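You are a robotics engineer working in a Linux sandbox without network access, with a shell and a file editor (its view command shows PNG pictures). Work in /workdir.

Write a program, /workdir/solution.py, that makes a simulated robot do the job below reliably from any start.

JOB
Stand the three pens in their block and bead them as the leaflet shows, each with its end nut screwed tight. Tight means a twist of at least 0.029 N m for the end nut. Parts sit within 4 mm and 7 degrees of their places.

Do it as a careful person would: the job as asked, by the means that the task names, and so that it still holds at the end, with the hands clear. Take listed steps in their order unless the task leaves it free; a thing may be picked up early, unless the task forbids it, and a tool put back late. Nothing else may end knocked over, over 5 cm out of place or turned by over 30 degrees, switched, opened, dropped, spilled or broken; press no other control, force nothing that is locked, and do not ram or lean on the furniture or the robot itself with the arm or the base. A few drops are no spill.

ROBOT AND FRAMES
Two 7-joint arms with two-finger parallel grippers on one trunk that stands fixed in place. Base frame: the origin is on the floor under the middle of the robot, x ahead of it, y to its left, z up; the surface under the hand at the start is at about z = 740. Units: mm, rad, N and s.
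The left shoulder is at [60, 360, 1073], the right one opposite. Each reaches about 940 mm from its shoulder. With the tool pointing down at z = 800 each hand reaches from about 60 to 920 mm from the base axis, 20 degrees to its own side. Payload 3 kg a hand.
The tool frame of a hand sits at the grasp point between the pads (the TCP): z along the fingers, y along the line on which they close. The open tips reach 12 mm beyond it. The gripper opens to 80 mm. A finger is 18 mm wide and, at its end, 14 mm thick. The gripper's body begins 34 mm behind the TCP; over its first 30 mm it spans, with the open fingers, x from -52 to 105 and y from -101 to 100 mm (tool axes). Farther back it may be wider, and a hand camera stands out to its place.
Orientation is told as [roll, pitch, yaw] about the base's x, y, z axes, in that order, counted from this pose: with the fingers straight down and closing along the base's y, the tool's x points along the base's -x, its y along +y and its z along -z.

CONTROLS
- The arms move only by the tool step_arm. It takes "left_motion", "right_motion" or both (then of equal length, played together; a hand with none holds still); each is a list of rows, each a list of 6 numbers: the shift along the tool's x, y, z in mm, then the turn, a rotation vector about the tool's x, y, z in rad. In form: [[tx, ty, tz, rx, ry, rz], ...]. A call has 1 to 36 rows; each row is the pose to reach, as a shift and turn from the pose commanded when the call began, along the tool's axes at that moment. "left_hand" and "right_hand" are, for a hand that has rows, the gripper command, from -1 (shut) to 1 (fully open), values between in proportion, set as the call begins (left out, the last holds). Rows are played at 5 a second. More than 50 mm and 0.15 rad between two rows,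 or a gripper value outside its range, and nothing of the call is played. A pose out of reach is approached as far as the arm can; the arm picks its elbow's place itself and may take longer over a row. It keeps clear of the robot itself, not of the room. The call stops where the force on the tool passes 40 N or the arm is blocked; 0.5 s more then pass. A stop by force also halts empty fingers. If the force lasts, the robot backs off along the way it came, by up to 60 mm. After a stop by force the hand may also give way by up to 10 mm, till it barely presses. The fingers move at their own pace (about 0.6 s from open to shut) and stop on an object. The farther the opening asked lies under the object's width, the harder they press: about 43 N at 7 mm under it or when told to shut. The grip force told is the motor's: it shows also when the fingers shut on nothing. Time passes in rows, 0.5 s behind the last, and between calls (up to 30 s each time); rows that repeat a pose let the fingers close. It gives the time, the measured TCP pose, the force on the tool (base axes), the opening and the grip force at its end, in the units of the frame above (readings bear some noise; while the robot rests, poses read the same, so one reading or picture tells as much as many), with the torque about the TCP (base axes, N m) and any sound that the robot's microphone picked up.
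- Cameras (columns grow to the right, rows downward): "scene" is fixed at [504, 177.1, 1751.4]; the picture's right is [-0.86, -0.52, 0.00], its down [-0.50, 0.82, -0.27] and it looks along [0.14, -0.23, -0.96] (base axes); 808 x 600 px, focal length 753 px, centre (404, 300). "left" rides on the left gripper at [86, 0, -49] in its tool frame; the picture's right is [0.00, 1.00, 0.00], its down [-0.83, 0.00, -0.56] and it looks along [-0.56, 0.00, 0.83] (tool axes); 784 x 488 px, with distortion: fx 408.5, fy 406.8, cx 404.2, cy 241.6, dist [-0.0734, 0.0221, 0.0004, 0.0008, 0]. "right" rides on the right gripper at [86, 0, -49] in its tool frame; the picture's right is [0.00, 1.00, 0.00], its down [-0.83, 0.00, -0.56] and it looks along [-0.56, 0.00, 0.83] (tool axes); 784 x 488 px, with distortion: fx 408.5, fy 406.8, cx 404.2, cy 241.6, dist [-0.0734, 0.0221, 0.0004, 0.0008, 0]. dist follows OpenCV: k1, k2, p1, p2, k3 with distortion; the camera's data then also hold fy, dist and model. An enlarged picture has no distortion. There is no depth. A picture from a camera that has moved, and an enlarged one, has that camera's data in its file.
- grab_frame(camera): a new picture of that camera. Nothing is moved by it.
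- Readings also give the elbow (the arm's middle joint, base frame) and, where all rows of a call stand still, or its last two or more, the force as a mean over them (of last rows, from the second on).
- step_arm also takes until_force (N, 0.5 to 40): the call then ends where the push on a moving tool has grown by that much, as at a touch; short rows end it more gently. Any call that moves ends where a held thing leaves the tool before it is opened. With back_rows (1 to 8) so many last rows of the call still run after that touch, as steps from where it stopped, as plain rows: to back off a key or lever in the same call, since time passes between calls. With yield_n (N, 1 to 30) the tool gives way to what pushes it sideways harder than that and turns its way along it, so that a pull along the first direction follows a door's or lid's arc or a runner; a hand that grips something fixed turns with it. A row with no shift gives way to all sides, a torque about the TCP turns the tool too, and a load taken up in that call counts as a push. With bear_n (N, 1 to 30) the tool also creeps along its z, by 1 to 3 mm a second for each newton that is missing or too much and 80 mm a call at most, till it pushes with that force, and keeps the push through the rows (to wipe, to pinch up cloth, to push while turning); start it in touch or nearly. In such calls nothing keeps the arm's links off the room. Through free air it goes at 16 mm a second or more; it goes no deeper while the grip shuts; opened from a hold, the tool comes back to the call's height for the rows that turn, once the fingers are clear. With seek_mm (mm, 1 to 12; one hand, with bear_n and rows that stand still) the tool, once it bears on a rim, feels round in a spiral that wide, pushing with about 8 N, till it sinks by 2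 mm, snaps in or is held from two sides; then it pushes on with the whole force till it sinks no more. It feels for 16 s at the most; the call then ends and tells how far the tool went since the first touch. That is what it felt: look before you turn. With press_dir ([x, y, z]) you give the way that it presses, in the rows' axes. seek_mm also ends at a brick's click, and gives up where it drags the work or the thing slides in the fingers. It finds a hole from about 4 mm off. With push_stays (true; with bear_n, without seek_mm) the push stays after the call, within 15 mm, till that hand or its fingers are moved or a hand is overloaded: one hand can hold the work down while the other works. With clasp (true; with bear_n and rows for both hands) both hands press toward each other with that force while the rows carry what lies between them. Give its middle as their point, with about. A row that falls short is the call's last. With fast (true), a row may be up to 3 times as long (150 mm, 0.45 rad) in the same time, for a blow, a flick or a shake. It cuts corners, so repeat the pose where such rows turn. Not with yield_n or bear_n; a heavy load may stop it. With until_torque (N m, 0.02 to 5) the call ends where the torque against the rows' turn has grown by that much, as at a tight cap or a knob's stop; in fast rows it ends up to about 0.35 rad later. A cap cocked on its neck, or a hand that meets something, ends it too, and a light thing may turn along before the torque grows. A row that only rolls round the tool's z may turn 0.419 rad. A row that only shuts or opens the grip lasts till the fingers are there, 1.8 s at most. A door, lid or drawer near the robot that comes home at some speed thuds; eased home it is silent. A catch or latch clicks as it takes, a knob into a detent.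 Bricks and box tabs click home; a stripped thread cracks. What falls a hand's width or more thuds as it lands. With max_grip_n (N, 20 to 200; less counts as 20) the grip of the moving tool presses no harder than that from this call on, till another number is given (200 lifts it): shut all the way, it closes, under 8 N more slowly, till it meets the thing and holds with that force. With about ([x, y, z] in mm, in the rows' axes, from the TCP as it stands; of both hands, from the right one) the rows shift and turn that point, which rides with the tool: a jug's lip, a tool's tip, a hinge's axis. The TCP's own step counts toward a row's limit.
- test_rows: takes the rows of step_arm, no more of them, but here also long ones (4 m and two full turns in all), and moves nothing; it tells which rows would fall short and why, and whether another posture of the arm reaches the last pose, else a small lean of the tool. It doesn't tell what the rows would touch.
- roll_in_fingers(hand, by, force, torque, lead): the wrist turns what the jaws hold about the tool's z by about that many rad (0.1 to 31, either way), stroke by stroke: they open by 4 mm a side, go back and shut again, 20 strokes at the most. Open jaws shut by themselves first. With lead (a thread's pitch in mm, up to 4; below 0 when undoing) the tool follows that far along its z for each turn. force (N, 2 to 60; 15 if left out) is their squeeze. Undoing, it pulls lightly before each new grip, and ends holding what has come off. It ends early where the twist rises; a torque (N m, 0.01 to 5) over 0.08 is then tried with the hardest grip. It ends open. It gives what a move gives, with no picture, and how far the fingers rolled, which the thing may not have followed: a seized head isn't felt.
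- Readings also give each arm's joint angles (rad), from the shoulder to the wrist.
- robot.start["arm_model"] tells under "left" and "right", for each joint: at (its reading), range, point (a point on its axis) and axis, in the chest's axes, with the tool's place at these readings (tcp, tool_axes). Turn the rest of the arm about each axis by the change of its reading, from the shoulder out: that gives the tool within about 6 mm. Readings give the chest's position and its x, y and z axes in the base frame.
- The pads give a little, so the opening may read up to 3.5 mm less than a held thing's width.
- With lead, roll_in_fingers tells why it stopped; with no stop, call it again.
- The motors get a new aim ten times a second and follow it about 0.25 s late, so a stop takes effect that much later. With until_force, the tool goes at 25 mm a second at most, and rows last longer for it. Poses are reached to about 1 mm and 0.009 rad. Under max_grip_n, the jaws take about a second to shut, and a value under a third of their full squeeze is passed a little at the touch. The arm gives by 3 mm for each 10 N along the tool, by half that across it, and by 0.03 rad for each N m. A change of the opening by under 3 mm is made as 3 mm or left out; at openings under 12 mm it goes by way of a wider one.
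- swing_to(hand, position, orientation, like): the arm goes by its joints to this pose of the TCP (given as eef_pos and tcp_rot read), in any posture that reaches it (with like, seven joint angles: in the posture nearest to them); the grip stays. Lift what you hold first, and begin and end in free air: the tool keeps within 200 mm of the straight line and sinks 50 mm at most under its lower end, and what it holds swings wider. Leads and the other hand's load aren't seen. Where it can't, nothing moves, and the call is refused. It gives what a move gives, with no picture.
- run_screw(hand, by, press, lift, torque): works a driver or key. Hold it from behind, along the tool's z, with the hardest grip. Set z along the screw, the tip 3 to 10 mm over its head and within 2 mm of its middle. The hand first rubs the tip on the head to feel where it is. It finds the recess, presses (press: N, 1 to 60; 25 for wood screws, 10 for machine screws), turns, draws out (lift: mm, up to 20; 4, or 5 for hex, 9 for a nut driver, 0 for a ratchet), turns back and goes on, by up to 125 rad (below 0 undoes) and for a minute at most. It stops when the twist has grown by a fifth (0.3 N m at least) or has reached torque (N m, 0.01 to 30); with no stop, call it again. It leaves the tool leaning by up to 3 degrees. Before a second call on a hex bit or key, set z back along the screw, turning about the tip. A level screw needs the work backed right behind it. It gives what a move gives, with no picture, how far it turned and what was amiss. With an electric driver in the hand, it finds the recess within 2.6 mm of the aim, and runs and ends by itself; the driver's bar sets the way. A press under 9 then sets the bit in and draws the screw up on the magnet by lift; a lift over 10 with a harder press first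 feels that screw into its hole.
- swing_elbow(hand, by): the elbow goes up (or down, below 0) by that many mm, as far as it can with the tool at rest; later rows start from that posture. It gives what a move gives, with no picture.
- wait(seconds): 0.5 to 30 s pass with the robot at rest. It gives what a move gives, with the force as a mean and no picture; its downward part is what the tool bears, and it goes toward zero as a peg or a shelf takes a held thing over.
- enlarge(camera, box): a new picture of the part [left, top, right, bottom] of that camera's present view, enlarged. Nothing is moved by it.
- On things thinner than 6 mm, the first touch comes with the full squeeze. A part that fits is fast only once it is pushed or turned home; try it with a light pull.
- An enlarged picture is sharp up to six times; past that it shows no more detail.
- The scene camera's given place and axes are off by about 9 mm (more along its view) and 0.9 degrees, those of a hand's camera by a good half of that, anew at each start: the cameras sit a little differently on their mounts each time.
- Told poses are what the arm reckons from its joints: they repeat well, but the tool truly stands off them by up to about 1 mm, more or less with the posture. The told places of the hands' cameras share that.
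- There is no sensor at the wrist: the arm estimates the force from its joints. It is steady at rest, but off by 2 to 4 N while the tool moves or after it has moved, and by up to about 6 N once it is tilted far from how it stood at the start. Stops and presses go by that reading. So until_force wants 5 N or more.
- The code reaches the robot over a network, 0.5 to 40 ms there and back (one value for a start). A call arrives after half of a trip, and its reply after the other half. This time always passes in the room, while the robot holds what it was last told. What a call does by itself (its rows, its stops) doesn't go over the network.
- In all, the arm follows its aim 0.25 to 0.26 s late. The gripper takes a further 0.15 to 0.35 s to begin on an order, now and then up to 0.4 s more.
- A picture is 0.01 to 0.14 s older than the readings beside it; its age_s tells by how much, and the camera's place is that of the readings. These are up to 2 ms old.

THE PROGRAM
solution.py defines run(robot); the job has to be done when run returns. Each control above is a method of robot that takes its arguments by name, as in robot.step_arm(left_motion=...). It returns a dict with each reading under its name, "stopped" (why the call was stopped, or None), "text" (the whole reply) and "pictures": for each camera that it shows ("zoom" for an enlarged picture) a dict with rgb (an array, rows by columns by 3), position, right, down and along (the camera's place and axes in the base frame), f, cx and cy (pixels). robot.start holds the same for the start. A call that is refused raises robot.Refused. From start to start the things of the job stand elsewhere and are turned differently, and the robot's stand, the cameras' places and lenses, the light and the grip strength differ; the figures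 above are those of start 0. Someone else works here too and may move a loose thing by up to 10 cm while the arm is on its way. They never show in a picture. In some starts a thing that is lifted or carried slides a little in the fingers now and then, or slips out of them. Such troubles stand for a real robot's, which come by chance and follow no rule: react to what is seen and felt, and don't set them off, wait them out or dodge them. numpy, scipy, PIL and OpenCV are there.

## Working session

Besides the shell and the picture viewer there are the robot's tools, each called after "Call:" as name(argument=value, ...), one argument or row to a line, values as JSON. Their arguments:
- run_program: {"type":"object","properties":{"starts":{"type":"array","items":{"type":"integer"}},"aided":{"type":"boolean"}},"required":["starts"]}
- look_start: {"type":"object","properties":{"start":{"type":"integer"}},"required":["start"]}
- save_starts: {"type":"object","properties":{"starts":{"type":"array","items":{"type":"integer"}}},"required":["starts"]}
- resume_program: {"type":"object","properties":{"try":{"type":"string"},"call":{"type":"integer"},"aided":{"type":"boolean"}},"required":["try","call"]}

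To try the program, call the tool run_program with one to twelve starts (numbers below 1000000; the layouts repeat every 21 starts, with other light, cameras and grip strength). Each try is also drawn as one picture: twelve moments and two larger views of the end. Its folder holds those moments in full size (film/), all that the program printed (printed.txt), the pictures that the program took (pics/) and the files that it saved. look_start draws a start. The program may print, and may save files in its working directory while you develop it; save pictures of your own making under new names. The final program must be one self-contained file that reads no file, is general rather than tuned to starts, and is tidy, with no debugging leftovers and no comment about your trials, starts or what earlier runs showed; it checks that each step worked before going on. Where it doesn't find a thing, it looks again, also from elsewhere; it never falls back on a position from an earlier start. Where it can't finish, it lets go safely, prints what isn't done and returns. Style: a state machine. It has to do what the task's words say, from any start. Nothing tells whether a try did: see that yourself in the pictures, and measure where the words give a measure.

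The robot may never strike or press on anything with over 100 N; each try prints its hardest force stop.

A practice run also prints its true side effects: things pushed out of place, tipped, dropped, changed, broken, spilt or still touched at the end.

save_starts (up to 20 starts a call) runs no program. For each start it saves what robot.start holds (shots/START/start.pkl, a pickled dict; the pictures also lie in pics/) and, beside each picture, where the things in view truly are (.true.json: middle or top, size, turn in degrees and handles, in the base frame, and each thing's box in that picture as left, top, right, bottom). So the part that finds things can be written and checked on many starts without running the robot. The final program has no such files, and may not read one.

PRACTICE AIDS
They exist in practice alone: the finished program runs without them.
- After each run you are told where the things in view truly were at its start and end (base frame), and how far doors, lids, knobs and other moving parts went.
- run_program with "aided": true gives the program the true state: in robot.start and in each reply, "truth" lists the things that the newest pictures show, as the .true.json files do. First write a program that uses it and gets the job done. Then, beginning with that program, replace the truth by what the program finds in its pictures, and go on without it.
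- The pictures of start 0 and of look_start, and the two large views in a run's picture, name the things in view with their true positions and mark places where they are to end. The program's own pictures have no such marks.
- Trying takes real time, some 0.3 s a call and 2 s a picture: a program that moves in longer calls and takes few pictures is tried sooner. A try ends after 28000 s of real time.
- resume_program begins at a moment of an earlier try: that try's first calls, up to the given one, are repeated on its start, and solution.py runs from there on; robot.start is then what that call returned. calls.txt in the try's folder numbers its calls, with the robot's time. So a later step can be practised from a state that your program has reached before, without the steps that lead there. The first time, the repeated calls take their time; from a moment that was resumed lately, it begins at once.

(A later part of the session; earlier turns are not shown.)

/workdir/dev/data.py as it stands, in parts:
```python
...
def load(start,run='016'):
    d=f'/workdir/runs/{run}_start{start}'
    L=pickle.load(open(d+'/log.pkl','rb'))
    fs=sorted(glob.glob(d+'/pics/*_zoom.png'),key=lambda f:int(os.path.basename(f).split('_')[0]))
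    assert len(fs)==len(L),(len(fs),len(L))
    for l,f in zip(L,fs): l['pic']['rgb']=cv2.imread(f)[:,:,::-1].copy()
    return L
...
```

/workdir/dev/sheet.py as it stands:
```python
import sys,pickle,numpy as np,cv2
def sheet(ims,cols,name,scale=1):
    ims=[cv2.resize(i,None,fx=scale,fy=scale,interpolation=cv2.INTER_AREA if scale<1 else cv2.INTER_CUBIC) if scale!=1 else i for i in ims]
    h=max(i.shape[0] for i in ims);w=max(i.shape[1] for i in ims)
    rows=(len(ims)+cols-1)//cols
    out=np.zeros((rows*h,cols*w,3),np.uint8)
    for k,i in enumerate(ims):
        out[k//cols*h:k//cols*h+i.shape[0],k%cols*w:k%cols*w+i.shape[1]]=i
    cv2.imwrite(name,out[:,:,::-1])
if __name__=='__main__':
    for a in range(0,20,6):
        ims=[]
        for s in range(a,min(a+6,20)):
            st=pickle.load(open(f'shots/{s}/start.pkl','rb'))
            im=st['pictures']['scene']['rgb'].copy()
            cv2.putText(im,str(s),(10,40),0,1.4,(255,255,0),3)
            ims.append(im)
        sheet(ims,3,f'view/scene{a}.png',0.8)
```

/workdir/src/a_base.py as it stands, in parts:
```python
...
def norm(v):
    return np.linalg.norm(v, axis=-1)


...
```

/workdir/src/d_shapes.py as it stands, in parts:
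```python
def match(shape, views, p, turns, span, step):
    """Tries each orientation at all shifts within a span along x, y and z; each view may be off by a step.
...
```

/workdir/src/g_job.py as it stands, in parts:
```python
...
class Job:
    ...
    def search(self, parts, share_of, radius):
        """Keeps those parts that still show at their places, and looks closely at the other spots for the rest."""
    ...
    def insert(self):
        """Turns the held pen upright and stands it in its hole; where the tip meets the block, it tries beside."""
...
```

```bash
cd /workdir; cat src/b_arm.py
```

```text
# -------------------------------------------------------------------------------------------------- arms

LEVEL = tool(180)                                   # the orientation that reads as [0, 0, 0]
UPPER_ARM = np.array([82.5, 0.0, 316.0])            # link vectors: shoulder to elbow, elbow to wrist, wrist to TCP
FOREARM = np.array([-82.5, 0.0, 384.0])
WRIST_TO_TCP = np.array([-88.0, 0.0, 207.0])
STRAIGHT_ELBOW = np.arccos(unit(UPPER_ARM) @ unit(FOREARM))
CAMERA_PLACE = np.array([86.0, 0.0, -49.0])         # nominal camera mount in the tool frame
CAMERA_AXES = unit(np.array([[0, 1, 0], [-0.827, 0, -0.562], [-0.562, 0, 0.827]])).T
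MOUNT_SPREAD = np.array([6, 6, 10, 0.015, 0.015, 0.015, 0.005])
SAFE_Z, SWING_Z = 935.0, 1020.0                     # TCP heights for straight moves and for swings over the pens


class Arm:
    """One arm: its latest readings, its postures and its moves."""

    def __init__(self, robot, side):
        model = robot.start["arm_model"][side]
        self.robot, self.side = robot, side
        self.sign = 1 if side == "left" else -1
        self.limits = np.array(model["range"])
        self.shoulder = np.add(robot.start["chest position"], model["point"][0])
        self.home = np.array([480.0, self.sign * 480.0, 1050.0])
        self.mount = np.zeros(7)                    # true camera against the told one: shift, turn and focal length
        self.gains = np.ones(3)                     # its camera's colour balance
        self.calibrated = False
        self.load = None                            # the Grasp with which it carries something
        self.shunned = []                           # poses that it failed to get to
        self.read(robot.start)

    def read(self, reply):
        self.p = np.array(reply[self.side + "_eef_pos"])
        self.R = Rotation.from_euler("xyz", reply[self.side + "_tcp_rot"]).as_matrix() @ LEVEL
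        self.joints = np.array(reply[self.side + "_joint angles"])
        self.width = reply[self.side + "_gripper_width"]
        return reply

    def postures(self, p, R):
        """All postures for a tool pose: rows of seven joint angles, the elbow and the wrist."""
        q7 = np.linspace(*self.limits[6], 160)
        r6 = R @ spin(2, self.sign * q7)
        wrist = p - r6 @ WRIST_TO_TCP
        span = wrist - self.shoulder
        upper, fore = norm(UPPER_ARM), norm(FOREARM)
        cosine = (norm(span) ** 2 - upper ** 2 - fore ** 2) / (2 * upper * fore)
        q4 = STRAIGHT_ELBOW + np.arccos(np.clip(cosine, -1, 1))
        span4 = spin(1, -q4) @ UPPER_ARM + FOREARM
        span6 = np.einsum("nji,nj->ni", r6, span)
        ratio = span4[:, 2] / np.hypot(span6[:, 0], span6[:, 2])
        solvable = (np.abs(cosine) < 1) & (np.abs(ratio) < 1)
        found = []
        for flip in (1, -1):
            q6 = np.arctan2(-span6[:, 0], span6[:, 2]) + flip * np.arccos(np.clip(ratio, -1, 1))
            q6 = (q6 + np.pi / 2) % (2 * np.pi) - np.pi / 2
            span5 = np.einsum("nij,nj->ni", spin(1, q6), span6)
            q5 = np.arctan2(-span5[:, 1] * span4[:, 0], span5[:, 0] * span4[:, 0])
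            r3 = r6 @ spin(1, -q6) @ spin(2, -q5) @ spin(1, -q4)
            for lean in (1, -1):
                q1 = np.arctan2(lean * r3[:, 1, 2], lean * r3[:, 0, 2])
                q2 = lean * np.arccos(np.clip(r3[:, 2, 2], -1, 1))
                q3 = np.arctan2(lean * r3[:, 2, 1], -lean * r3[:, 2, 0])
                mirror = -self.sign
                found.append(np.c_[mirror * q1, q2, mirror * q3, q4, mirror * q5, q6, q7,
                                   self.shoulder + r3 @ UPPER_ARM, wrist][solvable])
        return np.vstack(found)

    def posture(self, p, R, stretched=False):
        """The easiest posture for a tool pose and its strain, or None. Stretched, the elbow may be almost straight."""
        rows = self.postures(p, R)
        least_bend, most_droop = (0.42, 110) if stretched else (0.56, 30)
        room = np.minimum(rows[:, :7] - self.limits[:, 0], self.limits[:, 1] - rows[:, :7])
        room[:, 3] = np.minimum(room[:, 3], rows[:, 3] - least_bend)
        usable = (room.min(axis=1) > 0.08) & (rows[:, 9] > self.shoulder[2] - most_droop)
        usable &= (np.abs(rows[:, 4]) < 1.9) | is_level(R)      # the wrist flips over only for a level hand
        if not usable.any():
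            return None, np.inf
        rows, room = rows[usable], room[usable]
        strain = rows[:, 2] ** 2 + 0.3 * rows[:, 4] ** 2 + (0.1 / room).sum(axis=1)
        return rows[strain.argmin()], strain.min()

    def links(self, p, R, posture):
        """The middle lines of the arm's thick parts, from the hand's flange to the elbow."""
        axes = R @ turn([0, 0, self.sign * posture[6]]) @ turn([0, -posture[5], 0])
        wrist, along, bulge = posture[10:13], axes[:, 2], -self.sign * 75 * axes[:, 1]
        flange = p - WRIST_TO_TCP[2] * R[:, 2]
        return [(p - 150 * R[:, 2], flange), (flange, wrist), (wrist, wrist - FOREARM[2] * along),
                (wrist, wrist + bulge), (wrist + bulge, wrist - 250 * along)]

    def play(self, rows, opening=None, **options):
        options[self.side + "_motion"] = np.asarray(rows, float).tolist()
        if opening is not None:
            options[self.side + "_hand"] = float(np.clip(opening / 40 - 1, -1, 1))
        return self.read(self.robot.step_arm(**options))["stopped"]

    def move(self, p, R=None, pace=40.0, rest=0, **options):
        """Straight move to a pose, at so many mm a row. Returns why it was stopped, or None."""
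        while True:
            way = np.r_[self.R.T @ (p - self.p), np.zeros(3) if R is None else turn_between(self.R, R)]
            count = int(max(norm(way[:3]) / pace, norm(way[3:]) / 0.14)) + 1
            shares = np.r_[np.arange(1, count + 1) / count, np.ones(rest)]
            stopped = self.play(np.outer(shares[:36], way), **options)
            if stopped or len(shares) <= 36:
                return stopped

    def is_at(self, p, R):
        return norm(self.p - p) < 4 and norm(turn_between(self.R, R)) < 0.04

    def go(self, p, R=None, **options):
        """A move through free air, which has to arrive."""
        R = self.R if R is None else R
        stopped = self.move(p, R, **options)
        if not stopped and not self.is_at(p, R):
            if self.joints[3] < STRAIGHT_ELBOW and p[2] >= SAFE_Z:      # bent the wrong way, the arm can't draw in
                self.swing(self.aloft(p, R), R)
            stopped = self.move(p, R, rest=2)
        if stopped or not self.is_at(p, R):
            self.shunned += [] if stopped and self.load else [(p, R)]
            raise Setback(f"the {self.side} arm did not get to {np.round(p)}: {stopped or 'it fell short'}")

    def settle(self, p):
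        """Takes out what is left of the position error."""
        for tolerance in (0.3, 0.5, 0.9):
            if norm(self.p - p) > tolerance:
                self.go(p, rest=1)

    def grip(self, opening, **options):
        if abs(self.width - opening) > 3:
            self.play(np.zeros((2, 6)), opening, **options)

    def roll(self, angle):
        """Turns the tool about its own z."""
        count = int(abs(angle) / 0.41) + 1
        if self.play(np.outer(np.arange(1, count + 1) / count, [0, 0, 0, 0, 0, angle])):
            raise Setback(f"the {self.side} wrist was stopped in its turn")

    def aloft(self, p, R, back=0):
        """A position at swinging height where the elbow is well bent: over p or nearer to the shoulder."""
        for nearer in range(back, back + 200, 15):
            high = at_height(p - nearer * heading(azimuth_of(p - self.shoulder)), max(p[2], SWING_Z))
            posture = self.posture(high, R)[0]
            if posture is not None and posture[3] > 1.1:
                return high
        return at_height(p, max(p[2], SWING_Z))

    def swing(self, p, R):
        """Goes to a pose by the joints. Returns False where the robot finds no way."""
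        posture = self.posture(p, R)[0]
        if posture is None:
            return False
        angles = Rotation.from_matrix(R @ LEVEL.T).as_euler("xyz")
        try:
            reply = self.read(self.robot.swing_to(hand=self.side, position=p.tolist(), orientation=angles.tolist(),
                                                  like=posture[:7].tolist()))
        except self.robot.Refused:
            return False
        if reply["stopped"]:
            raise Setback(f"the {self.side} arm was stopped in its swing: {reply['stopped']}")
        return True

    def rise(self):
        if self.p[2] < SAFE_Z - 2:
            self.go(at_height(self.p, SAFE_Z))

    def travel(self, p, R):
        """Goes up, swings by the joints and comes down on a pose."""
        goal = self.posture(p, R)[0]
        if goal is None:
            raise Setback(f"the {self.side} arm can't reach {np.round(p)}")
        self.rise()
        if np.abs(goal[:7] - self.joints).max() > 0.7:
            if self.p[2] < SWING_Z - 5:
                self.go(self.aloft(self.p, self.R))
            if not any(self.swing(self.aloft(p, R, back), R) for back in (0, 70)):
                halfway = np.array([560.0, self.sign * 200.0, SWING_Z + 30])
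                self.swing(halfway, self.R)
                if not any(self.swing(place, R) for place in (halfway, self.home)):
                    raise Setback(f"the {self.side} arm finds no way to {np.round(p)}")
                self.swing(self.aloft(p, R, 30), R)
        if p[2] < SAFE_Z and norm(self.p[:2] - p[:2]) + 100 * norm(turn_between(self.R, R)) > 6:
            self.go(at_height(p, SAFE_Z), R)
        self.go(p, R, rest=1)

    def courses(self, p, R):
        """Lists of poses that lead to a pose, turning on the way, last or first, the way the wrist has room for."""
        start, goal = at_height(self.p, p[2]), self.posture(p, R)[0]
        (azimuth, tilt), (last_azimuth, last_tilt) = attitude(self.R), attitude(R)
        about = azimuth_of(p - self.shoulder) - azimuth_of(start - self.shoulder)
        about += 0 if goal is None else self.sign * np.degrees(goal[6] - self.joints[6])
        about += wrapped(last_azimuth - azimuth - about)
        shares = np.linspace(0, 1, int(abs(about) / 70) + 2)
        turns = [tool(azimuth + share * about, tilt + share * (last_tilt - tilt)) for share in shares]
        yield [(start + share * (p - start), Q) for share, Q in zip(shares, turns)]
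        yield [(start, turns[0])] + [(p, Q) for Q in turns]
        yield [(start, Q) for Q in turns] + [(p, R)]

    def park(self):
        if norm(self.p - self.home) > 20:
            self.travel(self.home, LEVEL)

    def aim(self, target, R, distance):
        """TCP position from which the camera looks straight at a target."""
        return target - R @ (CAMERA_PLACE + distance * CAMERA_AXES[:, 2])

    def look(self, points=None, margin=12.0):
        """An undistorted picture: the whole view, or enlarged around some points."""
        size = np.array(self.robot.start["pictures"][self.side]["rgb"].shape[1::-1])
        low, high = np.zeros(2), size
        if points is not None:
            lens = self.robot.start["pictures"][self.side]
            seen = (np.atleast_2d(points) - self.p - self.R @ (CAMERA_PLACE + CAMERA_AXES @ self.mount[:3]))
            seen = seen @ self.R @ CAMERA_AXES @ turn(self.mount[3:6])
            depth = np.maximum(seen[:, 2:], 20)
            slope = seen[:, :2] / depth
            slope *= 1 + lens["dist"][0] * np.minimum(norm(slope)[:, None], 1.2) ** 2
            corners = np.r_[slope - margin / depth, slope + margin / depth] * lens["f"] + [lens["cx"], lens["cy"]]
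            half = size / 2 * np.clip((np.ptp(corners, axis=0) / size).max(), 1 / 6, 1)
            middle = np.clip((corners.min(axis=0) + corners.max(axis=0)) / 2, half, size - half)
            low, high = middle - half, middle + half
        reply = self.robot.enlarge(camera=self.side, box=[int(v) for v in (*low, *high)])
        return View(reply["pictures"]["zoom"], self)

    def stereo(self, p, R, baseline, points, margin=12.0):
        """Two pictures of some points, from both sides of a pose."""
        views = []
        for side in (-1, 1):
            if norm(self.p - p - side * baseline * R[:, 1]) > 3:
                self.go(p + side * baseline * R[:, 1], R, rest=1)
            views.append(self.look(points, margin))
        return views
```

```bash
cd /workdir; ls runs/062_start169/pics | head -5; ls runs/062_start169/pics | wc -l; ls runs/062_start169/film; awk '{print $3}' runs/062_start169/calls.txt | sort | uniq -c; cat runs/062_start169/pics/$(ls runs/062_start169/pics | grep json | head -4 | tail -1) | head -c 900; echo; cat dev/rv.py
```

```text
000_left.json
000_left.png
000_right.json
000_right.png
000_scene.json
2290
00_0s.png
01_95s.png
02_243s.png
03_469s.png
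04_818s.png
05_1243s.png
06_1881s.png
07_2437s.png
08_2995s.png
09_3496s.png
10_4297s.png
11_5029s.png
   3911 s
{"position": [563.7, -381.3, 1122.2], "right": [0.0007, 1.0, 0.0005], "down": [0.9124, -0.0009, 0.4092], "along": [0.4092, 0.0002, -0.9124], "f": 381.8, "cx": 405.2, "cy": 242.1, "age_s": 0.043}
# views of a run
import sys,pickle,glob,os,numpy as np,cv2
sys.path.insert(0,'/workdir/dev')
from sheet import sheet
for f in sorted(glob.glob('/workdir/src/[a-y]_*.py')): exec(compile(open(f).read(),f,'exec'))
np.set_printoptions(precision=2, suppress=True, linewidth=170)
class FA: pass
class Run:
    def __init__(s,name):
        s.d=glob.glob('/workdir/runs/'+name+'*')[0] if not os.path.isdir('/workdir/runs/'+name) else '/workdir/runs/'+name
        s.P=pickle.load(open(s.d+'/pics.pkl','rb'))
        s.files=sorted(glob.glob(s.d+'/pics/*_zoom.png'),key=lambda f:int(os.path.basename(f).split('_')[0]))
        s.files=s.files[1:] if s.P[0]["n"]>100 and len(s.files)==len(s.P)+1 else s.files
    def view(s,i):
        d=s.P[i]; v=View.__new__(View); a=FA(); a.mount=d['mount'].copy(); a.gains=d['gains']; a.side=d['side']
        v.arm=a; v.rgb=cv2.imread(s.files[i])[:,:,::-1].copy(); v.told_f=d['f']; v.centre=d['centre']; v.size=np.array(v.rgb.shape[1::-1])
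        v.told=d['told']; v.p=d['p']; v.R=d['R']; v.opening=d['opening']; v.images={}; v.fields={}; v.n=d['n']; v.i=i
        return v
    def at(s,n,k=1):
        """the last k views up to call n"""
        idx=[i for i,d in enumerate(s.P) if d['n']<=n][-k:]
        return [s.view(i) for i in idx]
def draw(v,shape,p,R,im=None,col=(0,255,0)):
    im=v.rgb.copy() if im is None else im
    X,n=shape.outline(v,p,R)
    for u in v.project(X): cv2.circle(im,(int(round(u[0]*8)),int(round(u[1]*8))),8,col,-1,cv2.LINE_AA,3)
    return im
def show(ims,cols=2,sc=0.5,name='a'): sheet(ims,cols,f'/workdir/view/{name}.png',sc)
if __name__=='__main__':
    r=Run(sys.argv[1]); ims=[]
    for a in sys.argv[4:]:
        n,k=(a.split(':')+['1'])[:2]
        for v in r.at(int(n),int(k)):
            im=v.rgb.copy(); cv2.putText(im,str(v.n),(5,25),0,0.9,(255,255,0),2); ims.append(im)
    show(ims,int(sys.argv[2]),float(sys.argv[3]))
```

```bash
cd /workdir; cat > dev/pl.py <<'E'
import sys,glob,json,os
d='/workdir/runs/'+sys.argv[1]
calls=[l.split() for l in open(d+'/calls.txt')]
enl=[(int(c[0]),float(c[1])) for c in calls if c[3]=='enlarge']
fs=sorted(glob.glob(d+'/pics/*_zoom.json'),key=lambda f:int(os.path.basename(f).split('_')[0]))
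print(len(enl),len(fs))
for (n,t),f in zip(enl,fs):
    if int(sys.argv[2])<=n<=int(sys.argv[3]):
        j=json.load(open(f)); print(n,t,os.path.basename(f),j['position'],[round(x,2) for x in j['along']],j['f'])
E
python3 dev/pl.py 062_start169 880 1120
```

```text
1142 1142
884 1176.8 944_zoom.json [746.3, -184.9, 838.6] [0.63, 0.36, -0.69] 1470.4
890 1183.0 951_zoom.json [746.0, -185.1, 785.8] [0.62, 0.36, -0.7] 1105.0
892 1184.5 953_zoom.json [746.6, -184.7, 815.9] [0.62, 0.36, -0.7] 1105.0
898 1191.6 959_zoom.json [580.6, -108.5, 967.3] [0.62, 0.37, -0.7] 969.9
900 1193.0 961_zoom.json [533.7, -31.1, 967.5] [0.62, 0.37, -0.7] 966.6
901 1193.4 962_zoom.json [533.8, -30.8, 967.3] [0.62, 0.37, -0.7] 1105.0
908 1201.0 969_zoom.json [559.3, -69.1, 970.9] [0.62, 0.37, -0.7] 1732.5
913 1208.1 974_zoom.json [786.2, -113.0, 839.6] [-0.0, 0.72, -0.69] 1517.2
920 1215.4 981_zoom.json [785.1, -113.7, 784.2] [-0.0, 0.72, -0.69] 1124.3
922 1216.6 983_zoom.json [784.8, -113.9, 814.8] [0.0, 0.72, -0.69] 1123.8
926 1221.8 987_zoom.json [594.7, 23.3, 964.1] [0.56, 0.46, -0.69] 1100.7
928 1223.2 989_zoom.json [537.9, 91.5, 966.5] [0.56, 0.46, -0.69] 1124.3
929 1223.5 990_zoom.json [538.0, 91.5, 966.5] [0.56, 0.46, -0.69] 1123.8
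938 1232.5 999_zoom.json [569.1, 57.7, 970.0] [0.56, 0.46, -0.69] 1589.9
941 1236.8 1002_zoom.json [739.8, -137.0, 838.8] [0.51, 0.51, -0.69] 1358.3
947 1243.0 1009_zoom.json [740.4, -136.8, 784.9] [0.51, 0.51, -0.69] 1050.7
949 1244.5 1011_zoom.json [740.0, -136.8, 814.4] [0.51, 0.51, -0.69] 1050.7
954 1250.3 1016_zoom.json [587.5, -43.9, 964.3] [0.59, 0.42, -0.69] 1109.0
956 1251.7 1018_zoom.json [535.1, 30.0, 966.7] [0.6, 0.41, -0.69] 1124.3
957 1252.1 1019_zoom.json [535.0, 30.5, 966.6] [0.6, 0.41, -0.69] 1050.7
965 1260.5 1027_zoom.json [564.2, -5.6, 968.7] [0.6, 0.42, -0.69] 1565.8
968 1266.0 1030_zoom.json [518.0, -240.9, 865.4] [0.54, 0.14, -0.83] 1446.7
970 1267.0 1032_zoom.json [518.1, -240.1, 839.2] [0.55, 0.15, -0.82] 381.8
975 1272.2 1037_zoom.json [518.1, -240.2, 810.4] [0.54, 0.15, -0.83] 991.7
977 1274.7 1039_zoom.json [518.1, -240.6, 840.5] [0.54, 0.15, -0.83] 381.8
978 1274.8 1040_zoom.json [518.1, -240.6, 840.4] [0.54, 0.15, -0.83] 991.7
984 1281.3 1046_zoom.json [594.0, -100.3, 986.3] [0.48, 0.29, -0.83] 1287.3
986 1282.7 1048_zoom.json [548.8, -22.2, 986.7] [0.48, 0.28, -0.83] 1277.9
987 1283.0 1049_zoom.json [549.0, -22.6, 986.8] [0.48, 0.28, -0.83] 991.7
995 1291.3 1057_zoom.json [567.2, -66.0, 988.9] [0.48, 0.29, -0.83] 1655.9
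999 1297.2 1061_zoom.json [680.7, -282.4, 856.2] [0.54, 0.14, -0.83] 1882.2
1005 1303.4 1067_zoom.json [680.9, -282.3, 802.0] [0.54, 0.14, -0.83] 1255.8
1007 1304.8 1069_zoom.json [681.0, -282.7, 832.0] [0.54, 0.14, -0.83] 1248.1
1013 1313.2 1076_zoom.json [608.2, 33.2, 985.8] [0.43, 0.36, -0.83] 1514.0
1015 1314.6 1078_zoom.json [550.1, 102.9, 985.7] [0.43, 0.36, -0.83] 1510.0
1016 1315.0 1079_zoom.json [550.4, 102.7, 985.5] [0.43, 0.36, -0.83] 1248.1
1025 1323.5 1088_zoom.json [577.5, 61.3, 988.4] [0.43, 0.36, -0.83] 1459.0
1029 1328.9 1092_zoom.json [570.5, -256.4, 864.9] [0.54, 0.15, -0.83] 1898.0
1031 1329.9 1094_zoom.json [566.9, -254.8, 839.6] [0.54, 0.14, -0.83] 381.8
1036 1335.1 1099_zoom.json [566.9, -255.3, 809.8] [0.54, 0.14, -0.83] 1239.1
1038 1337.6 1101_zoom.json [566.7, -255.1, 839.7] [0.54, 0.15, -0.83] 381.8
1039 1337.6 1102_zoom.json [566.6, -255.1, 839.7] [0.54, 0.15, -0.83] 1239.1
1044 1344.1 1107_zoom.json [600.8, -32.5, 983.2] [0.47, 0.32, -0.82] 1481.4
1046 1345.6 1109_zoom.json [549.0, 38.8, 986.1] [0.46, 0.32, -0.83] 1511.0
1047 1346.0 1110_zoom.json [549.1, 38.7, 986.0] [0.46, 0.32, -0.83] 1239.1
1055 1353.6 1118_zoom.json [569.4, 1.7, 988.7] [0.46, 0.32, -0.83] 1471.4
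1058 1357.5 1121_zoom.json [605.7, -292.2, 863.8] [0.56, -0.01, -0.83] 1994.1
1060 1358.6 1123_zoom.json [604.6, -294.8, 841.6] [0.56, 0.0, -0.83] 381.8
1064 1362.9 1127_zoom.json [604.2, -294.5, 809.3] [0.56, -0.0, -0.83] 1297.1
1066 1365.4 1129_zoom.json [603.9, -294.5, 839.5] [0.56, -0.0, -0.83] 381.8
1067 1365.4 1130_zoom.json [603.9, -294.5, 839.6] [0.56, -0.0, -0.83] 1297.1
1072 1371.6 1135_zoom.json [594.4, -100.3, 983.6] [0.49, 0.29, -0.83] 1489.0
1074 1373.0 1137_zoom.json [548.0, -21.9, 985.1] [0.49, 0.28, -0.83] 1497.5
1075 1373.4 1138_zoom.json [548.1, -22.0, 985.0] [0.49, 0.28, -0.83] 1382.6
1082 1379.7 1146_zoom.json [567.6, -64.2, 988.1] [0.49, 0.29, -0.83] 1460.8
1090 1389.8 1154_zoom.json [564.1, -381.1, 1122.8] [0.41, 0.0, -0.91] 381.8
1092 1391.6 1156_zoom.json [563.9, -221.0, 1123.3] [0.41, 0.0, -0.91] 381.8
1094 1393.3 1158_zoom.json [563.2, -61.3, 1122.2] [0.41, 0.0, -0.91] 381.8
1099 1399.8 1163_zoom.json [563.5, 379.2, 1122.4] [0.41, 0.0, -0.91] 381.8
1101 1401.3 1165_zoom.json [563.2, 220.4, 1123.3] [0.41, 0.0, -0.91] 381.8
1103 1403.1 1167_zoom.json [563.6, 60.3, 1122.4] [0.41, -0.0, -0.91] 381.8
1105 1407.4 1169_zoom.json [480.9, -9.4, 1003.0] [0.56, 0.0, -0.83] 797.7
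1107 1408.8 1171_zoom.json [482.1, 110.3, 1002.7] [0.56, -0.0, -0.83] 797.9
1109 1410.6 1173_zoom.json [461.8, 61.8, 960.0] [0.86, -0.01, -0.51] 747.5
1111 1412.2 1175_zoom.json [463.3, 182.7, 961.0] [0.86, -0.01, -0.51] 754.0
1113 1414.6 1177_zoom.json [462.2, -8.3, 960.2] [0.86, -0.01, -0.51] 750.4
1115 1416.2 1179_zoom.json [462.0, 112.4, 960.5] [0.86, -0.01, -0.51] 754.0
```

```bash
cd /workdir; cat dev/sheet.py; cat > dev/ps.py <<'E'
import sys,cv2
sys.path.insert(0,'/workdir/dev')
from sheet import sheet
ims=[]
for n in sys.argv[4:]:
    im=cv2.imread(f'/workdir/runs/{sys.argv[1]}/pics/{int(n):03d}_zoom.png')[:,:,::-1].copy(); cv2.putText(im,n,(5,25),0,0.9,(255,255,0),2); ims.append(im)
sheet(ims,int(sys.argv[2]),'/workdir/view/a.png',float(sys.argv[3]))
E
python3 dev/ps.py 062_start169 3 0.6 1121 1127 1130 1135 1137 1138 1146 1102 1110; sed -n 1072,1090p runs/062_start169/calls.txt; sed -n 1044,1058p runs/062_start169/calls.txt
```

```text
import sys,pickle,numpy as np,cv2
def sheet(ims,cols,name,scale=1):
    ims=[cv2.resize(i,None,fx=scale,fy=scale,interpolation=cv2.INTER_AREA if scale<1 else cv2.INTER_CUBIC) if scale!=1 else i for i in ims]
    h=max(i.shape[0] for i in ims);w=max(i.shape[1] for i in ims)
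    rows=(len(ims)+cols-1)//cols
    out=np.zeros((rows*h,cols*w,3),np.uint8)
    for k,i in enumerate(ims):
        out[k//cols*h:k//cols*h+i.shape[0],k%cols*w:k%cols*w+i.shape[1]]=i
    cv2.imwrite(name,out[:,:,::-1])
if __name__=='__main__':
    for a in range(0,20,6):
        ims=[]
        for s in range(a,min(a+6,20)):
            st=pickle.load(open(f'shots/{s}/start.pkl','rb'))
            im=st['pictures']['scene']['rgb'].copy()
            cv2.putText(im,str(s),(10,40),0,1.4,(255,255,0),3)
            ims.append(im)
        sheet(ims,3,f'view/scene{a}.png',0.8)
1072 1371.6 s enlarge
1073 1372.9 s step_arm
1074 1373.0 s enlarge
1075 1373.4 s enlarge
1076 1374.4 s step_arm
1077 1375.1 s step_arm
1078 1376.1 s step_arm
1079 1377.6 s step_arm
1080 1378.8 s step_arm
1081 1379.7 s step_arm
1082 1379.7 s enlarge
1083 1381.2 s step_arm
1084 1382.3 s step_arm
1085 1384.4 s swing_to
1086 1385.4 s step_arm
1087 1386.5 s step_arm
1088 1387.8 s step_arm
1089 1389.8 s step_arm
1090 1389.8 s enlarge
1044 1344.1 s enlarge
1045 1345.6 s step_arm
1046 1345.6 s enlarge
1047 1346.0 s enlarge
1048 1347.0 s step_arm
1049 1347.7 s step_arm
1050 1348.7 s step_arm
1051 1349.6 s step_arm
1052 1351.1 s step_arm
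1053 1352.5 s step_arm
1054 1353.6 s step_arm
1055 1353.6 s enlarge
1056 1356.1 s step_arm
1057 1357.5 s step_arm
1058 1357.5 s enlarge
```

View /workdir/view/a.png

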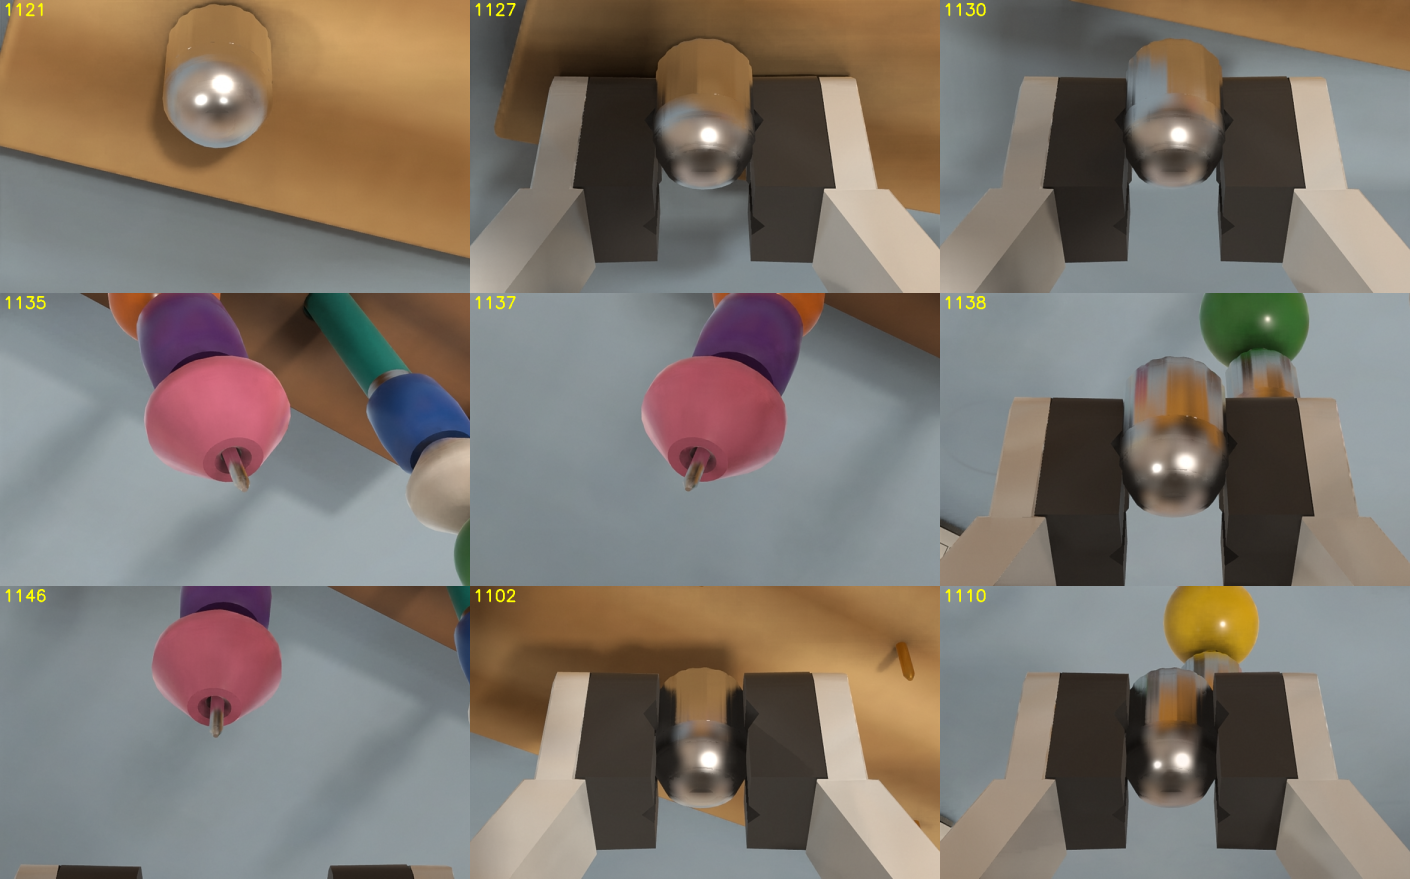

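```bash
cd /workdir; cat > dev/fs.py <<'E'
import glob,re,sys,numpy as np
np.set_printoptions(precision=1,suppress=True,linewidth=200)
num=lambda s: np.array([float(x) for x in s.split()])
rows=[]
for f in sorted(sum((glob.glob(f'/workdir/runs/{r}_*/dev_log.txt') for r in sys.argv[1:]),[])):
    state=None;k=0
    for l in open(f):
        m=re.match(r'\[(\d+) \d+s\] (\w+) ?(.*)',l)
        if m and m[2]!='SETBACK':
            state=m[2];k=0
            if state=='fetch': thing=re.split(r' (left|right)',m[3])[0]; rec=dict(run=f.split('/')[-2],n=m[1],thing=thing); rows.append(rec)
            continue
        m=re.search(r'locate \d \[(.*?)\] moved \[(.*?)\] axis .* agree ([\d.]+) \| (.*?) err \[(.*?)\]',l)
        if m and state in('fetch','lift'):
            rec[state+str(k)]=(num(m[2]),float(m[3]),num(m[5])); k+=1
kind=lambda t:[k for k in('pen','nut','round','barrel','diamond','block') if k in t][0]
for K in('nut','round','barrel','diamond','pen','block'):
    R=[r for r in rows if kind(r['thing'])==K]
    print(K,len(R),'without hover',sum('fetch0' not in r for r in R))
    for s in('fetch0','lift0','lift1'):
        X=[r[s] for r in R if s in r]
        if X: print('  ',s,len(X),'moved',np.percentile([np.linalg.norm(x[0]) for x in X],[50,90,97,99,100]),'agree',np.percentile([x[1]*100 for x in X],[0,1,3,10,50]),'err',np.percentile([np.linalg.norm(x[2][:2]) for x in X],[50,90,97,99,100]))
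for r in rows:
    if kind(r['thing']) not in('pen','block') and 'lift0' in r and (np.linalg.norm(r['lift0'][0])>2.2 or np.linalg.norm(r['lift0'][2][:2])>2.5):
        print(r['run'],r['n'],r['thing'],*[f"{s} {r[s][0]} {r[s][1]} e{r[s][2]}" for s in('fetch0','lift0','lift1') if s in r])
E
python3 dev/fs.py 054 056 057 060; python3 dev/pl.py 062_start171 0 2000 | awk '$NF!=prev' | awk '{print $1,$3,$4,$5,$6,$NF}' | sed -n '1,1000p' | awk '$5+0>1100' | awk 'NR%6==1' 
```

```text
nut 218 without hover 1
   fetch0 217 moved [0.4 1.3 1.7 3.6 5.6] agree [ 1.  53.2 62.  67.  82. ] err [ 0.9  1.8  2.8  6.5 65.8]
   lift0 216 moved [0.4 1.  1.5 5.2 7.2] agree [ 7.  34.8 47.5 66.5 82. ] err [0.9 1.8 2.6 3.9 6.6]
   lift1 216 moved [0.1 0.4 1.3 3.8 5.4] agree [33.  38.6 48.5 55.  75. ] err [0.8 1.8 2.9 3.3 6.3]
round 249 without hover 0
   fetch0 249 moved [0.4 1.  1.9 2.8 5.8] agree [ 2.  35.3 76.9 84.  90. ] err [ 0.8  1.6  2.1 27.8 56.6]
   lift0 246 moved [0.3 0.7 0.9 1.3 3.2] agree [11.  49.9 65.3 70.5 79. ] err [0.8 1.4 1.8 2.2 2.8]
   lift1 246 moved [0.1 0.3 0.4 0.5 3.3] agree [44.  60.5 65.  71.  80.5] err [0.8 1.4 1.9 2.3 2.7]
barrel 102 without hover 0
   fetch0 102 moved [0.6 1.2 1.9 2.4 2.4] agree [75.  76.  77.  80.  86.5] err [0.8 1.6 2.6 3.  3.4]
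   lift0 101 moved [0.3 0.7 1.1 4.5 7.6] agree [15. 26. 44. 59. 74.] err [0.8 1.7 2.6 2.9 3.3]
   lift1 101 moved [0.1 0.3 0.7 1.1 1.5] agree [28. 55. 59. 66. 80.] err [0.8 1.7 2.4 2.9 3. ]
diamond 190 without hover 0
   fetch0 190 moved [0.5 1.3 1.9 4.8 5.4] agree [ 1.   1.9 84.  87.  90. ] err [ 0.9  1.7  2.8 67.4 81.5]
   lift0 186 moved [0.4 0.8 1.  1.2 2.1] agree [50.  60.5 66.1 71.  79. ] err [0.9 1.6 2.1 2.6 3.3]
   lift1 186 moved [0.1 0.2 0.3 0.6 1. ] agree [58.  63.7 67.5 72.5 80. ] err [0.9 1.5 2.  2.7 3. ]
pen 204 without hover 0
   fetch0 204 moved [1.1 3.3 5.  5.5 8.1] agree [21.  56.4 71.1 77.  83. ] err [ 0.7  1.4  1.9  4.6 51.8]
   lift0 149 moved [1.2 2.4 3.2 3.7 9.4] agree [66.  69.  71.4 73.  77. ] err [18.1 19.  19.4 19.5 19.6]
   lift1 149 moved [0.6 1.3 1.7 2.6 3.4] agree [59.  61.  63.  65.8 73. ] err [18.  18.9 19.3 19.5 19.6]
block 0 without hover 0
054_start113 225 steel nut fetch0 [ 2.8 -2.5 -0. ] 0.67 e[ 1.1 -3.9  0.8] lift0 [-0.  -0.  -0.5] 0.88 e[ 2.4 -3.6  1.3] lift1 [-0. -0.  0.] 0.88 e[ 1.6 -2.7  0.6]
054_start113 609 purple barrel bead fetch0 [ 0.6  1.9 -0. ] 0.9 e[0.8 2.9 1.3] lift0 [ 0. -0. -1.] 0.67 e[1.6 2.  0.4] lift1 [ 0. -0.  0.] 0.65 e[1.8 2.4 0.5]
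054_start115 273 steel nut fetch0 [-0.1  0.3  0. ] 0.79 e[-0.3  0.1 -0.6] lift0 [ 0.  -0.  -1.3] 0.41 e[ 2.8  0.6 -1.8] lift1 [ 0.  -0.   0.8] 0.49 e[2.9 0.8 0.9]
054_start115 302 steel nut fetch0 [-0.6 -0.7 -0. ] 0.65 e[-0.6 -1.8 -0. ] lift0 [-0.   0.   7.2] 0.07 e[-1.4 -1.1  8.1] lift1 [ 0.  -0.1 -0.7] 0.85 e[-1.1 -1.3 -0. ]
054_start119 181 blue barrel bead fetch0 [-0.2  0.2  0. ] 0.8 e[ 0.7 -0.2 -0.5] lift0 [-0.   0.   7.6] 0.28 e[ 0.9 -0.2  6.1] lift1 [ 0.  -0.   1.1] 0.9 e[ 0.1 -0.2 -0.1]
056_start127 618 white diamond bead fetch0 [-1.3  0.6 -0.1] 0.9 e[-2.7  2.   2.4] lift0 [0.1 0.  0.2] 0.79 e[-2.6  2.1  1.6] lift1 [ 0. -0. -0.] 0.75 e[-2.3  1.9  1.1]
056_start129 188 steel nut fetch0 [-0.6 -0.1  0. ] 0.78 e[-0.4  0.2 -0.4] lift0 [ 0.  -0.   4.4] 0.79 e[-0.3  0.2  4. ] lift1 [ 0. -0. -0.] 0.77 e[-0.1  0.2 -0.7]
056_start129 274 steel nut fetch0 [-0.6 -1.4  0. ] 0.68 e[-1.2 -1.8 -0.2] lift0 [-0.  -0.  -0.8] 0.91 e[-2.1 -1.8 -0. ] lift1 [ 0.  -0.  -4.6] 0.67 e[-1.8 -1.9 -4.8]
056_start130 223 steel nut fetch0 [-0.5  1.2 -0. ] 0.74 e[-1.1  1.5  0.5] lift0 [0.  0.  5.4] 0.34 e[-1.8  1.8  6.8] lift1 [-0.  -0.  -1.1] 0.86 e[-1.5  1.3 -0.5]
056_start130 653 yellow round bead fetch0 [ 0.4  0.  -0. ] 0.9 e[-0.3  1.   1.9] lift0 [-0.   0.  -3.2] 0.83 e[-1.6  0.2 -1.4] lift1 [-0.   0.  -3.3] 0.83 e[-0.6  0.3 -0.9]
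056_start131 426 steel nut fetch0 [-2.9 -0.7 -0. ] 0.72 e[-6.5 -2.4  2. ] lift0 [-0.  -0.  -1.4] 0.58 e[-6.5 -0.9 -0.4] lift1 [ 0.  -0.  -0.1] 0.76 e[-6.3 -0.3  0.2]
056_start131 692 steel nut fetch0 [-1.5  0.6 -0. ] 0.71 e[-4.  -0.5  2.4] lift0 [ 0.   0.  -1.3] 0.77 e[-4.   0.4  0. ] lift1 [-0.   0.  -0.7] 0.73 e[-3.9  0.8  0.2]
056_start131 1122 blue barrel bead fetch0 [-0.2 -0.1  0. ] 0.9 e[-3.3 -0.9  1.3] lift0 [ 0.  -0.1 -0.4] 0.64 e[-3.3 -0.1  1. ] lift1 [ 0.  -0.1 -0.1] 0.76 e[-2.9 -0.1  1. ]
056_start131 1151 orange round bead fetch0 [-0.8 -0.4  0.1] 0.92 e[-2.8 -0.9  0.7] lift0 [ 0.  -0.3  0.1] 0.81 e[-2.8  0.1  0.8] lift1 [ 0.  -0.2  0. ] 0.86 e[-2.7 -0.1  0.7]
056_start131 1243 purple barrel bead fetch0 [ 0.6 -0.6 -0.1] 0.84 e[-1.8 -2.3  1.4] lift0 [ 0.  -0.  -1.1] 0.69 e[-1.8 -2.3  0.3] lift1 [ 0. -0.  0.] 0.76 e[-1.8 -1.6  0.1]
056_start131 1330 pink diamond bead fetch0 [ 0.1 -0.5 -0.1] 0.91 e[-2.2 -2.3  2.2] lift0 [ 0.1 -0.3 -0.8] 0.65 e[-2.1 -1.5  1.4] lift1 [ 0.1 -0.1  0. ] 0.71 e[-2.2 -1.6  1.8]
056_start131 1359 steel nut fetch0 [-0.4 -0.3 -0. ] 0.87 e[-2.7 -0.7  1.7] lift0 [ 0.  -0.  -0.3] 0.86 e[-2.7  0.1  1.4] lift1 [-0.   0.  -0.1] 0.75 e[-2.2  0.2  2. ]
056_start131 1389 steel nut fetch0 [ 0.4 -0.1  0. ] 0.83 e[-2.  -0.6  1.7] lift0 [ 0.  -0.  -0.1] 0.87 e[-2.9 -0.2  1.5] lift1 [ 0.  -0.  -0.2] 0.73 e[-2.1 -0.1  1.3]
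057_start140 175 blue barrel bead fetch0 [0.3 0.5 0. ] 0.82 e[ 0.6  0.4 -1. ] lift0 [-0.1 -0.   2.5] 0.15 e[-0.6 -0.6  1.5] lift1 [0.4 0.  0.3] 0.87 e[ 0.6 -0.1 -0.6]
057_start146 712 white diamond bead fetch0 [ 0.7 -0.6 -0.1] 0.88 e[ 0.3 -2.6  0.9] lift0 [-0.1  0.  -0.4] 0.61 e[ 0.3 -2.6  0.5] lift1 [-0.  0.  0.] 0.58 e[ 0.5 -2.8  0.2]
057_start147 620 purple barrel bead fetch0 [ 0.5 -2.3 -0.1] 0.81 e[ 0.8 -2.5  0.3] lift0 [-0.   0.   0.3] 0.49 e[ 1.  -2.5  0.7] lift1 [ 0.   0.  -1.5] 0.28 e[ 0.5 -2.9 -1.8]
060_start151 283 steel nut fetch0 [-0.4  0.7  0. ] 0.72 e[-0.2  0.2 -0.4] lift0 [-0.  -0.   6.9] 0.21 e[-1.   0.3  6.5] lift1 [-0.   0.  -0.6] 0.85 e[-1.3  0.6 -0.3]
060_start151 654 purple barrel bead fetch0 [ 0.9  1.1 -0.1] 0.87 e[-1.   1.3  0.3] lift0 [ 0.  -0.   4.5] 0.26 e[-0.3  1.3  4.9] lift1 [ 0.   0.  -0.4] 0.74 e[-0.6  1.3 -0. ]
3 003_zoom.json [563.4, -381.0, 1123.1] 381.8
194 225_zoom.json [564.0, -380.1, 1121.5] 381.8
715 770_zoom.json [562.9, -380.1, 1122.6] 381.8
803 860_zoom.json [562.9, -382.1, 1123.0] 381.8
922 982_zoom.json [563.6, -381.7, 1123.3] 381.8
```

```bash
cd /workdir; grep -n "def locate" -A32 src/d_shapes.py src/c_view.py | cut -d- -f2- | cut -c1-135 | head -60; grep -n "^def match" -A28 src/d_shapes.py src/c_view.py | cut -c1-150 | head -50; grep -n "^class Grasp" -A62 src/f_table.py
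```

```text
src/d_shapes.py:33:def locate(shape, views, p, turns, span, spread):
34-    """The pose of a shape that lies within a span of p in one of some orientations, and its agreement."""
35-    p, R, _ = match(shape, views, p, turns, span, shape.step)
36-    p, R, _ = fit(shape, views, p, R, spread, np.geomspace(1.5 * shape.step, 0.3 * shape.step + 0.2, 5))
37-    return p, R, match(shape, views, p, [R], (0, 0, 0), max(0.4, 0.4 * shape.step))[2]
38-
39-
40-def pointing(axis):
41-    """An orientation whose z is the given axis."""
42-    pivot = np.cross(UP, axis)
43-    return turn(unit(pivot + [1e-9, 0, 0]) * np.arctan2(norm(pivot), axis[2]))
44-
45-
46-def bead_shape(half_profile):
47-    rims = [(lathe([(r, side * z)]), side) for r, z in ((2.8, 10), (1.7, 8.9)) for side in (1, -1)]
48-    return Shape([lathe([(r, side * z) for r, z in half_profile for side in (1, -1)])], rims, 0.8)
49-
50-
51-def slab_shape(x, y, z, rims=()):
52-    """A wooden slab with eased edges, standing on its origin."""
53-    return Shape([np.vstack([cuboid((-x, x), (-y, y), (0.9, z - 0.5)),
54-                             cuboid((-x, x), (0.6 - y, y - 0.6), (0.4, z))])], rims, 3.0)
55-
56-
57-def rod(start):
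58-    return lathe([(1.0, start), (1.0, PEN_LENGTH - 0.6), (0.5, PEN_LENGTH)], 12)
59-
60-
61-HOLE_PITCH, BLOCK_SIZE, BOARD_SIZE = 70.0, np.array([210.0, 64.0, 46.0]), np.array([195.6, 151.6, 8.0])
62-PEGS, PEG_TOP = cuboid((-72, -24, 24, 72), (-50, 0, 50), (0,)), 17.5
63-CRADLE_SIZE = np.array([149.0, 90.0, 6.5])
64-SUPPORTS = cuboid((-50.5, 0, 50.5), (-23, 30), (0,))    # the pens' rods point along the cradle's y
65-PEN_LENGTH, BARREL_END, PEN_SEAT, HOLE_DEPTH = 148.0, 82.0, 8.0, 38.0
src/d_shapes.py:2:def match(shape, views, p, turns, span, step):
src/d_shapes.py-3-    """Tries each orientation at all shifts within a span along x, y and z; each view may be off by a step.
src/d_shapes.py-4-
src/d_shapes.py-5-    Returns the best place and orientation, and how well the outline agrees with the edges there (0 to 1).
src/d_shapes.py-6-    """
src/d_shapes.py-7-    counts = np.ceil(np.divide(span, step)).astype(int)
src/d_shapes.py-8-    shifts = (np.indices(2 * counts + 1).reshape(3, -1).T - counts) * np.divide(span, np.maximum(counts, 1))
src/d_shapes.py-9-    middle, layers = p + turns[0] @ shape.middle, []
src/d_shapes.py-10-    for view in views:
src/d_shapes.py-11-        pitch = view.scale(middle) * step
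src/d_shapes.py-12-        cells = (view.project(middle + shifts) - view.project(middle)) / pitch
src/d_shapes.py-13-        low = np.floor(cells.min(axis=0)) - 1
src/d_shapes.py-14-        lattice = np.indices(np.int32(np.ceil(cells.max(axis=0)) - low + 2)).T + low
src/d_shapes.py-15-        layers.append((view, view.edge_field(pitch / 2), lattice * pitch, cells - low))
src/d_shapes.py-16-    best = (-np.inf, p, turns[0], 0.0)
src/d_shapes.py-17-    for R in turns:
src/d_shapes.py-18-        totals, count = np.zeros(len(shifts)), 0
src/d_shapes.py-19-        for view, field, moves, cells in layers:
src/d_shapes.py-20-            points, normals = shape.outline(view, middle - R @ shape.middle, R)
src/d_shapes.py-21-            if len(points):
src/d_shapes.py-22-                doubled = np.float32(np.c_[normals[:, 0] ** 2 - normals[:, 1] ** 2, 2 * normals.prod(axis=1)])
src/d_shapes.py-23-                edges = sample(field, np.float32(view.project(points)) + np.float32(moves[:, :, None]))
src/d_shapes.py-24-                scores = edges.reshape(*moves.shape[:2], -1) @ doubled.ravel()
src/d_shapes.py-25-                totals += sample(0.1 * scores + 0.9 * cv2.dilate(scores, np.ones((3, 3))), cells)
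src/d_shapes.py-26-                count += len(points)
src/d_shapes.py-27-        if totals.max() - 0.3 * count > best[0]:
src/d_shapes.py-28-            place = middle + shifts[totals.argmax()] - R @ shape.middle
src/d_shapes.py-29-            best = (totals.max() - 0.3 * count, place, R, totals.max() / max(count, 20))
src/d_shapes.py-30-    return best[1:]
195:class Grasp:
196-    """A way to hold a thing: the tool's pose when it is taken, and the thing's pose in the tool frame."""
197-
198-    def __init__(self, arm, thing, p, R):
199-        self.arm, self.thing, self.p, self.R = arm, thing, p, R
200-        self.offset, self.axes = (thing.p - p) @ R, R.T @ thing.R
201-        self.width, self.opening = thing.span_at(p)
202-        self.bias = np.zeros(3)                     # how far the camera misplaces the thing in the hand
203-
204-    @property
205-    def shape(self):
206-        """What the hand's camera sees of the held thing; None where it sees too little."""
207-        if self.thing.kind == "pen":
208-            return SHAPES["collar"] if 40 < -self.offset @ self.axes[:, 2] < 71 and self.axes[0, 2] > 0 else None
209-        return SHAPES[self.thing.kind] if isinstance(self.thing, Part) else None
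210-
211-    @property
212-    def place(self):
213-        """Where the held thing is now."""
214-        return self.arm.p + self.arm.R @ self.offset
215-
216-    @property
217-    def upright_tilt(self):
218-        """The tool's tilt at which the thing stands upright."""
219-        return np.degrees(np.arctan2(self.axes[0, 2], -self.axes[2, 2]))
220-
221-    @property
222-    def righting_tilt(self):
223-        """The tilt for setting the thing on the table so that a bead or nut stands and a pen lies level, or None."""
224-        tilt = self.upright_tilt - 90 * (self.thing.kind == "pen")
225-        tilt = tilt if self.thing.kind == "nut" else wrapped(2 * tilt - 20) / 2 + 10
226-        allowed = np.clip(tilt, LEAST_TILT, MOST_TILT)
227-        return allowed if abs(tilt - allowed) < 24 and abs(self.axes[1, 2]) < 0.2 else None
228-
229-    def pose(self, p, azimuth):
230-        """The tool's pose that holds the thing upright at p."""
231-        R = tool(azimuth, self.upright_tilt)
232-        return p - R @ self.offset, R
233-
234-    def viewing_pose(self, seat, azimuth):
235-        """The tool's pose, with the thing upright, in which the camera sees a standing pen past the fingers."""
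236-        R = tool(azimuth, self.upright_tilt)
237-        return seat + PEN_LENGTH * UP - R @ (5, 0, 41), R
238-
239-
240-class Table:
241-    """What is known about the table and the things on it, and plans for handling them."""
242-
243-    def __init__(self, left, right):
244-        self.left, self.right = left, right
245-        self.block, self.board, self.cradle = Thing("pen", "block"), Thing("bead", "board"), Thing("pen", "cradle")
246-        self.pens = [Pen(colour, slot) for slot, colour in enumerate(PATTERN, -1)]
247-        self.parts = [pen.parts[layer] for layer in range(4) for pen in self.pens]
248-        self.inside = np.zeros(GRID.shape[:2])      # distance from the table's edge
249-        self.free = self.inside > 0                 # where nothing has been found yet
250-        self.leaflet = np.zeros((0, 4))
251-        self.site = None                            # the block's pose for the work
252-
253-    def loose(self, things):
254-        return [thing for thing in things if not thing.placed and thing.p is not None]
255-
256-    def seat(self, pen, site=None):
257-        """Where a pen's tip stands in the block."""
```

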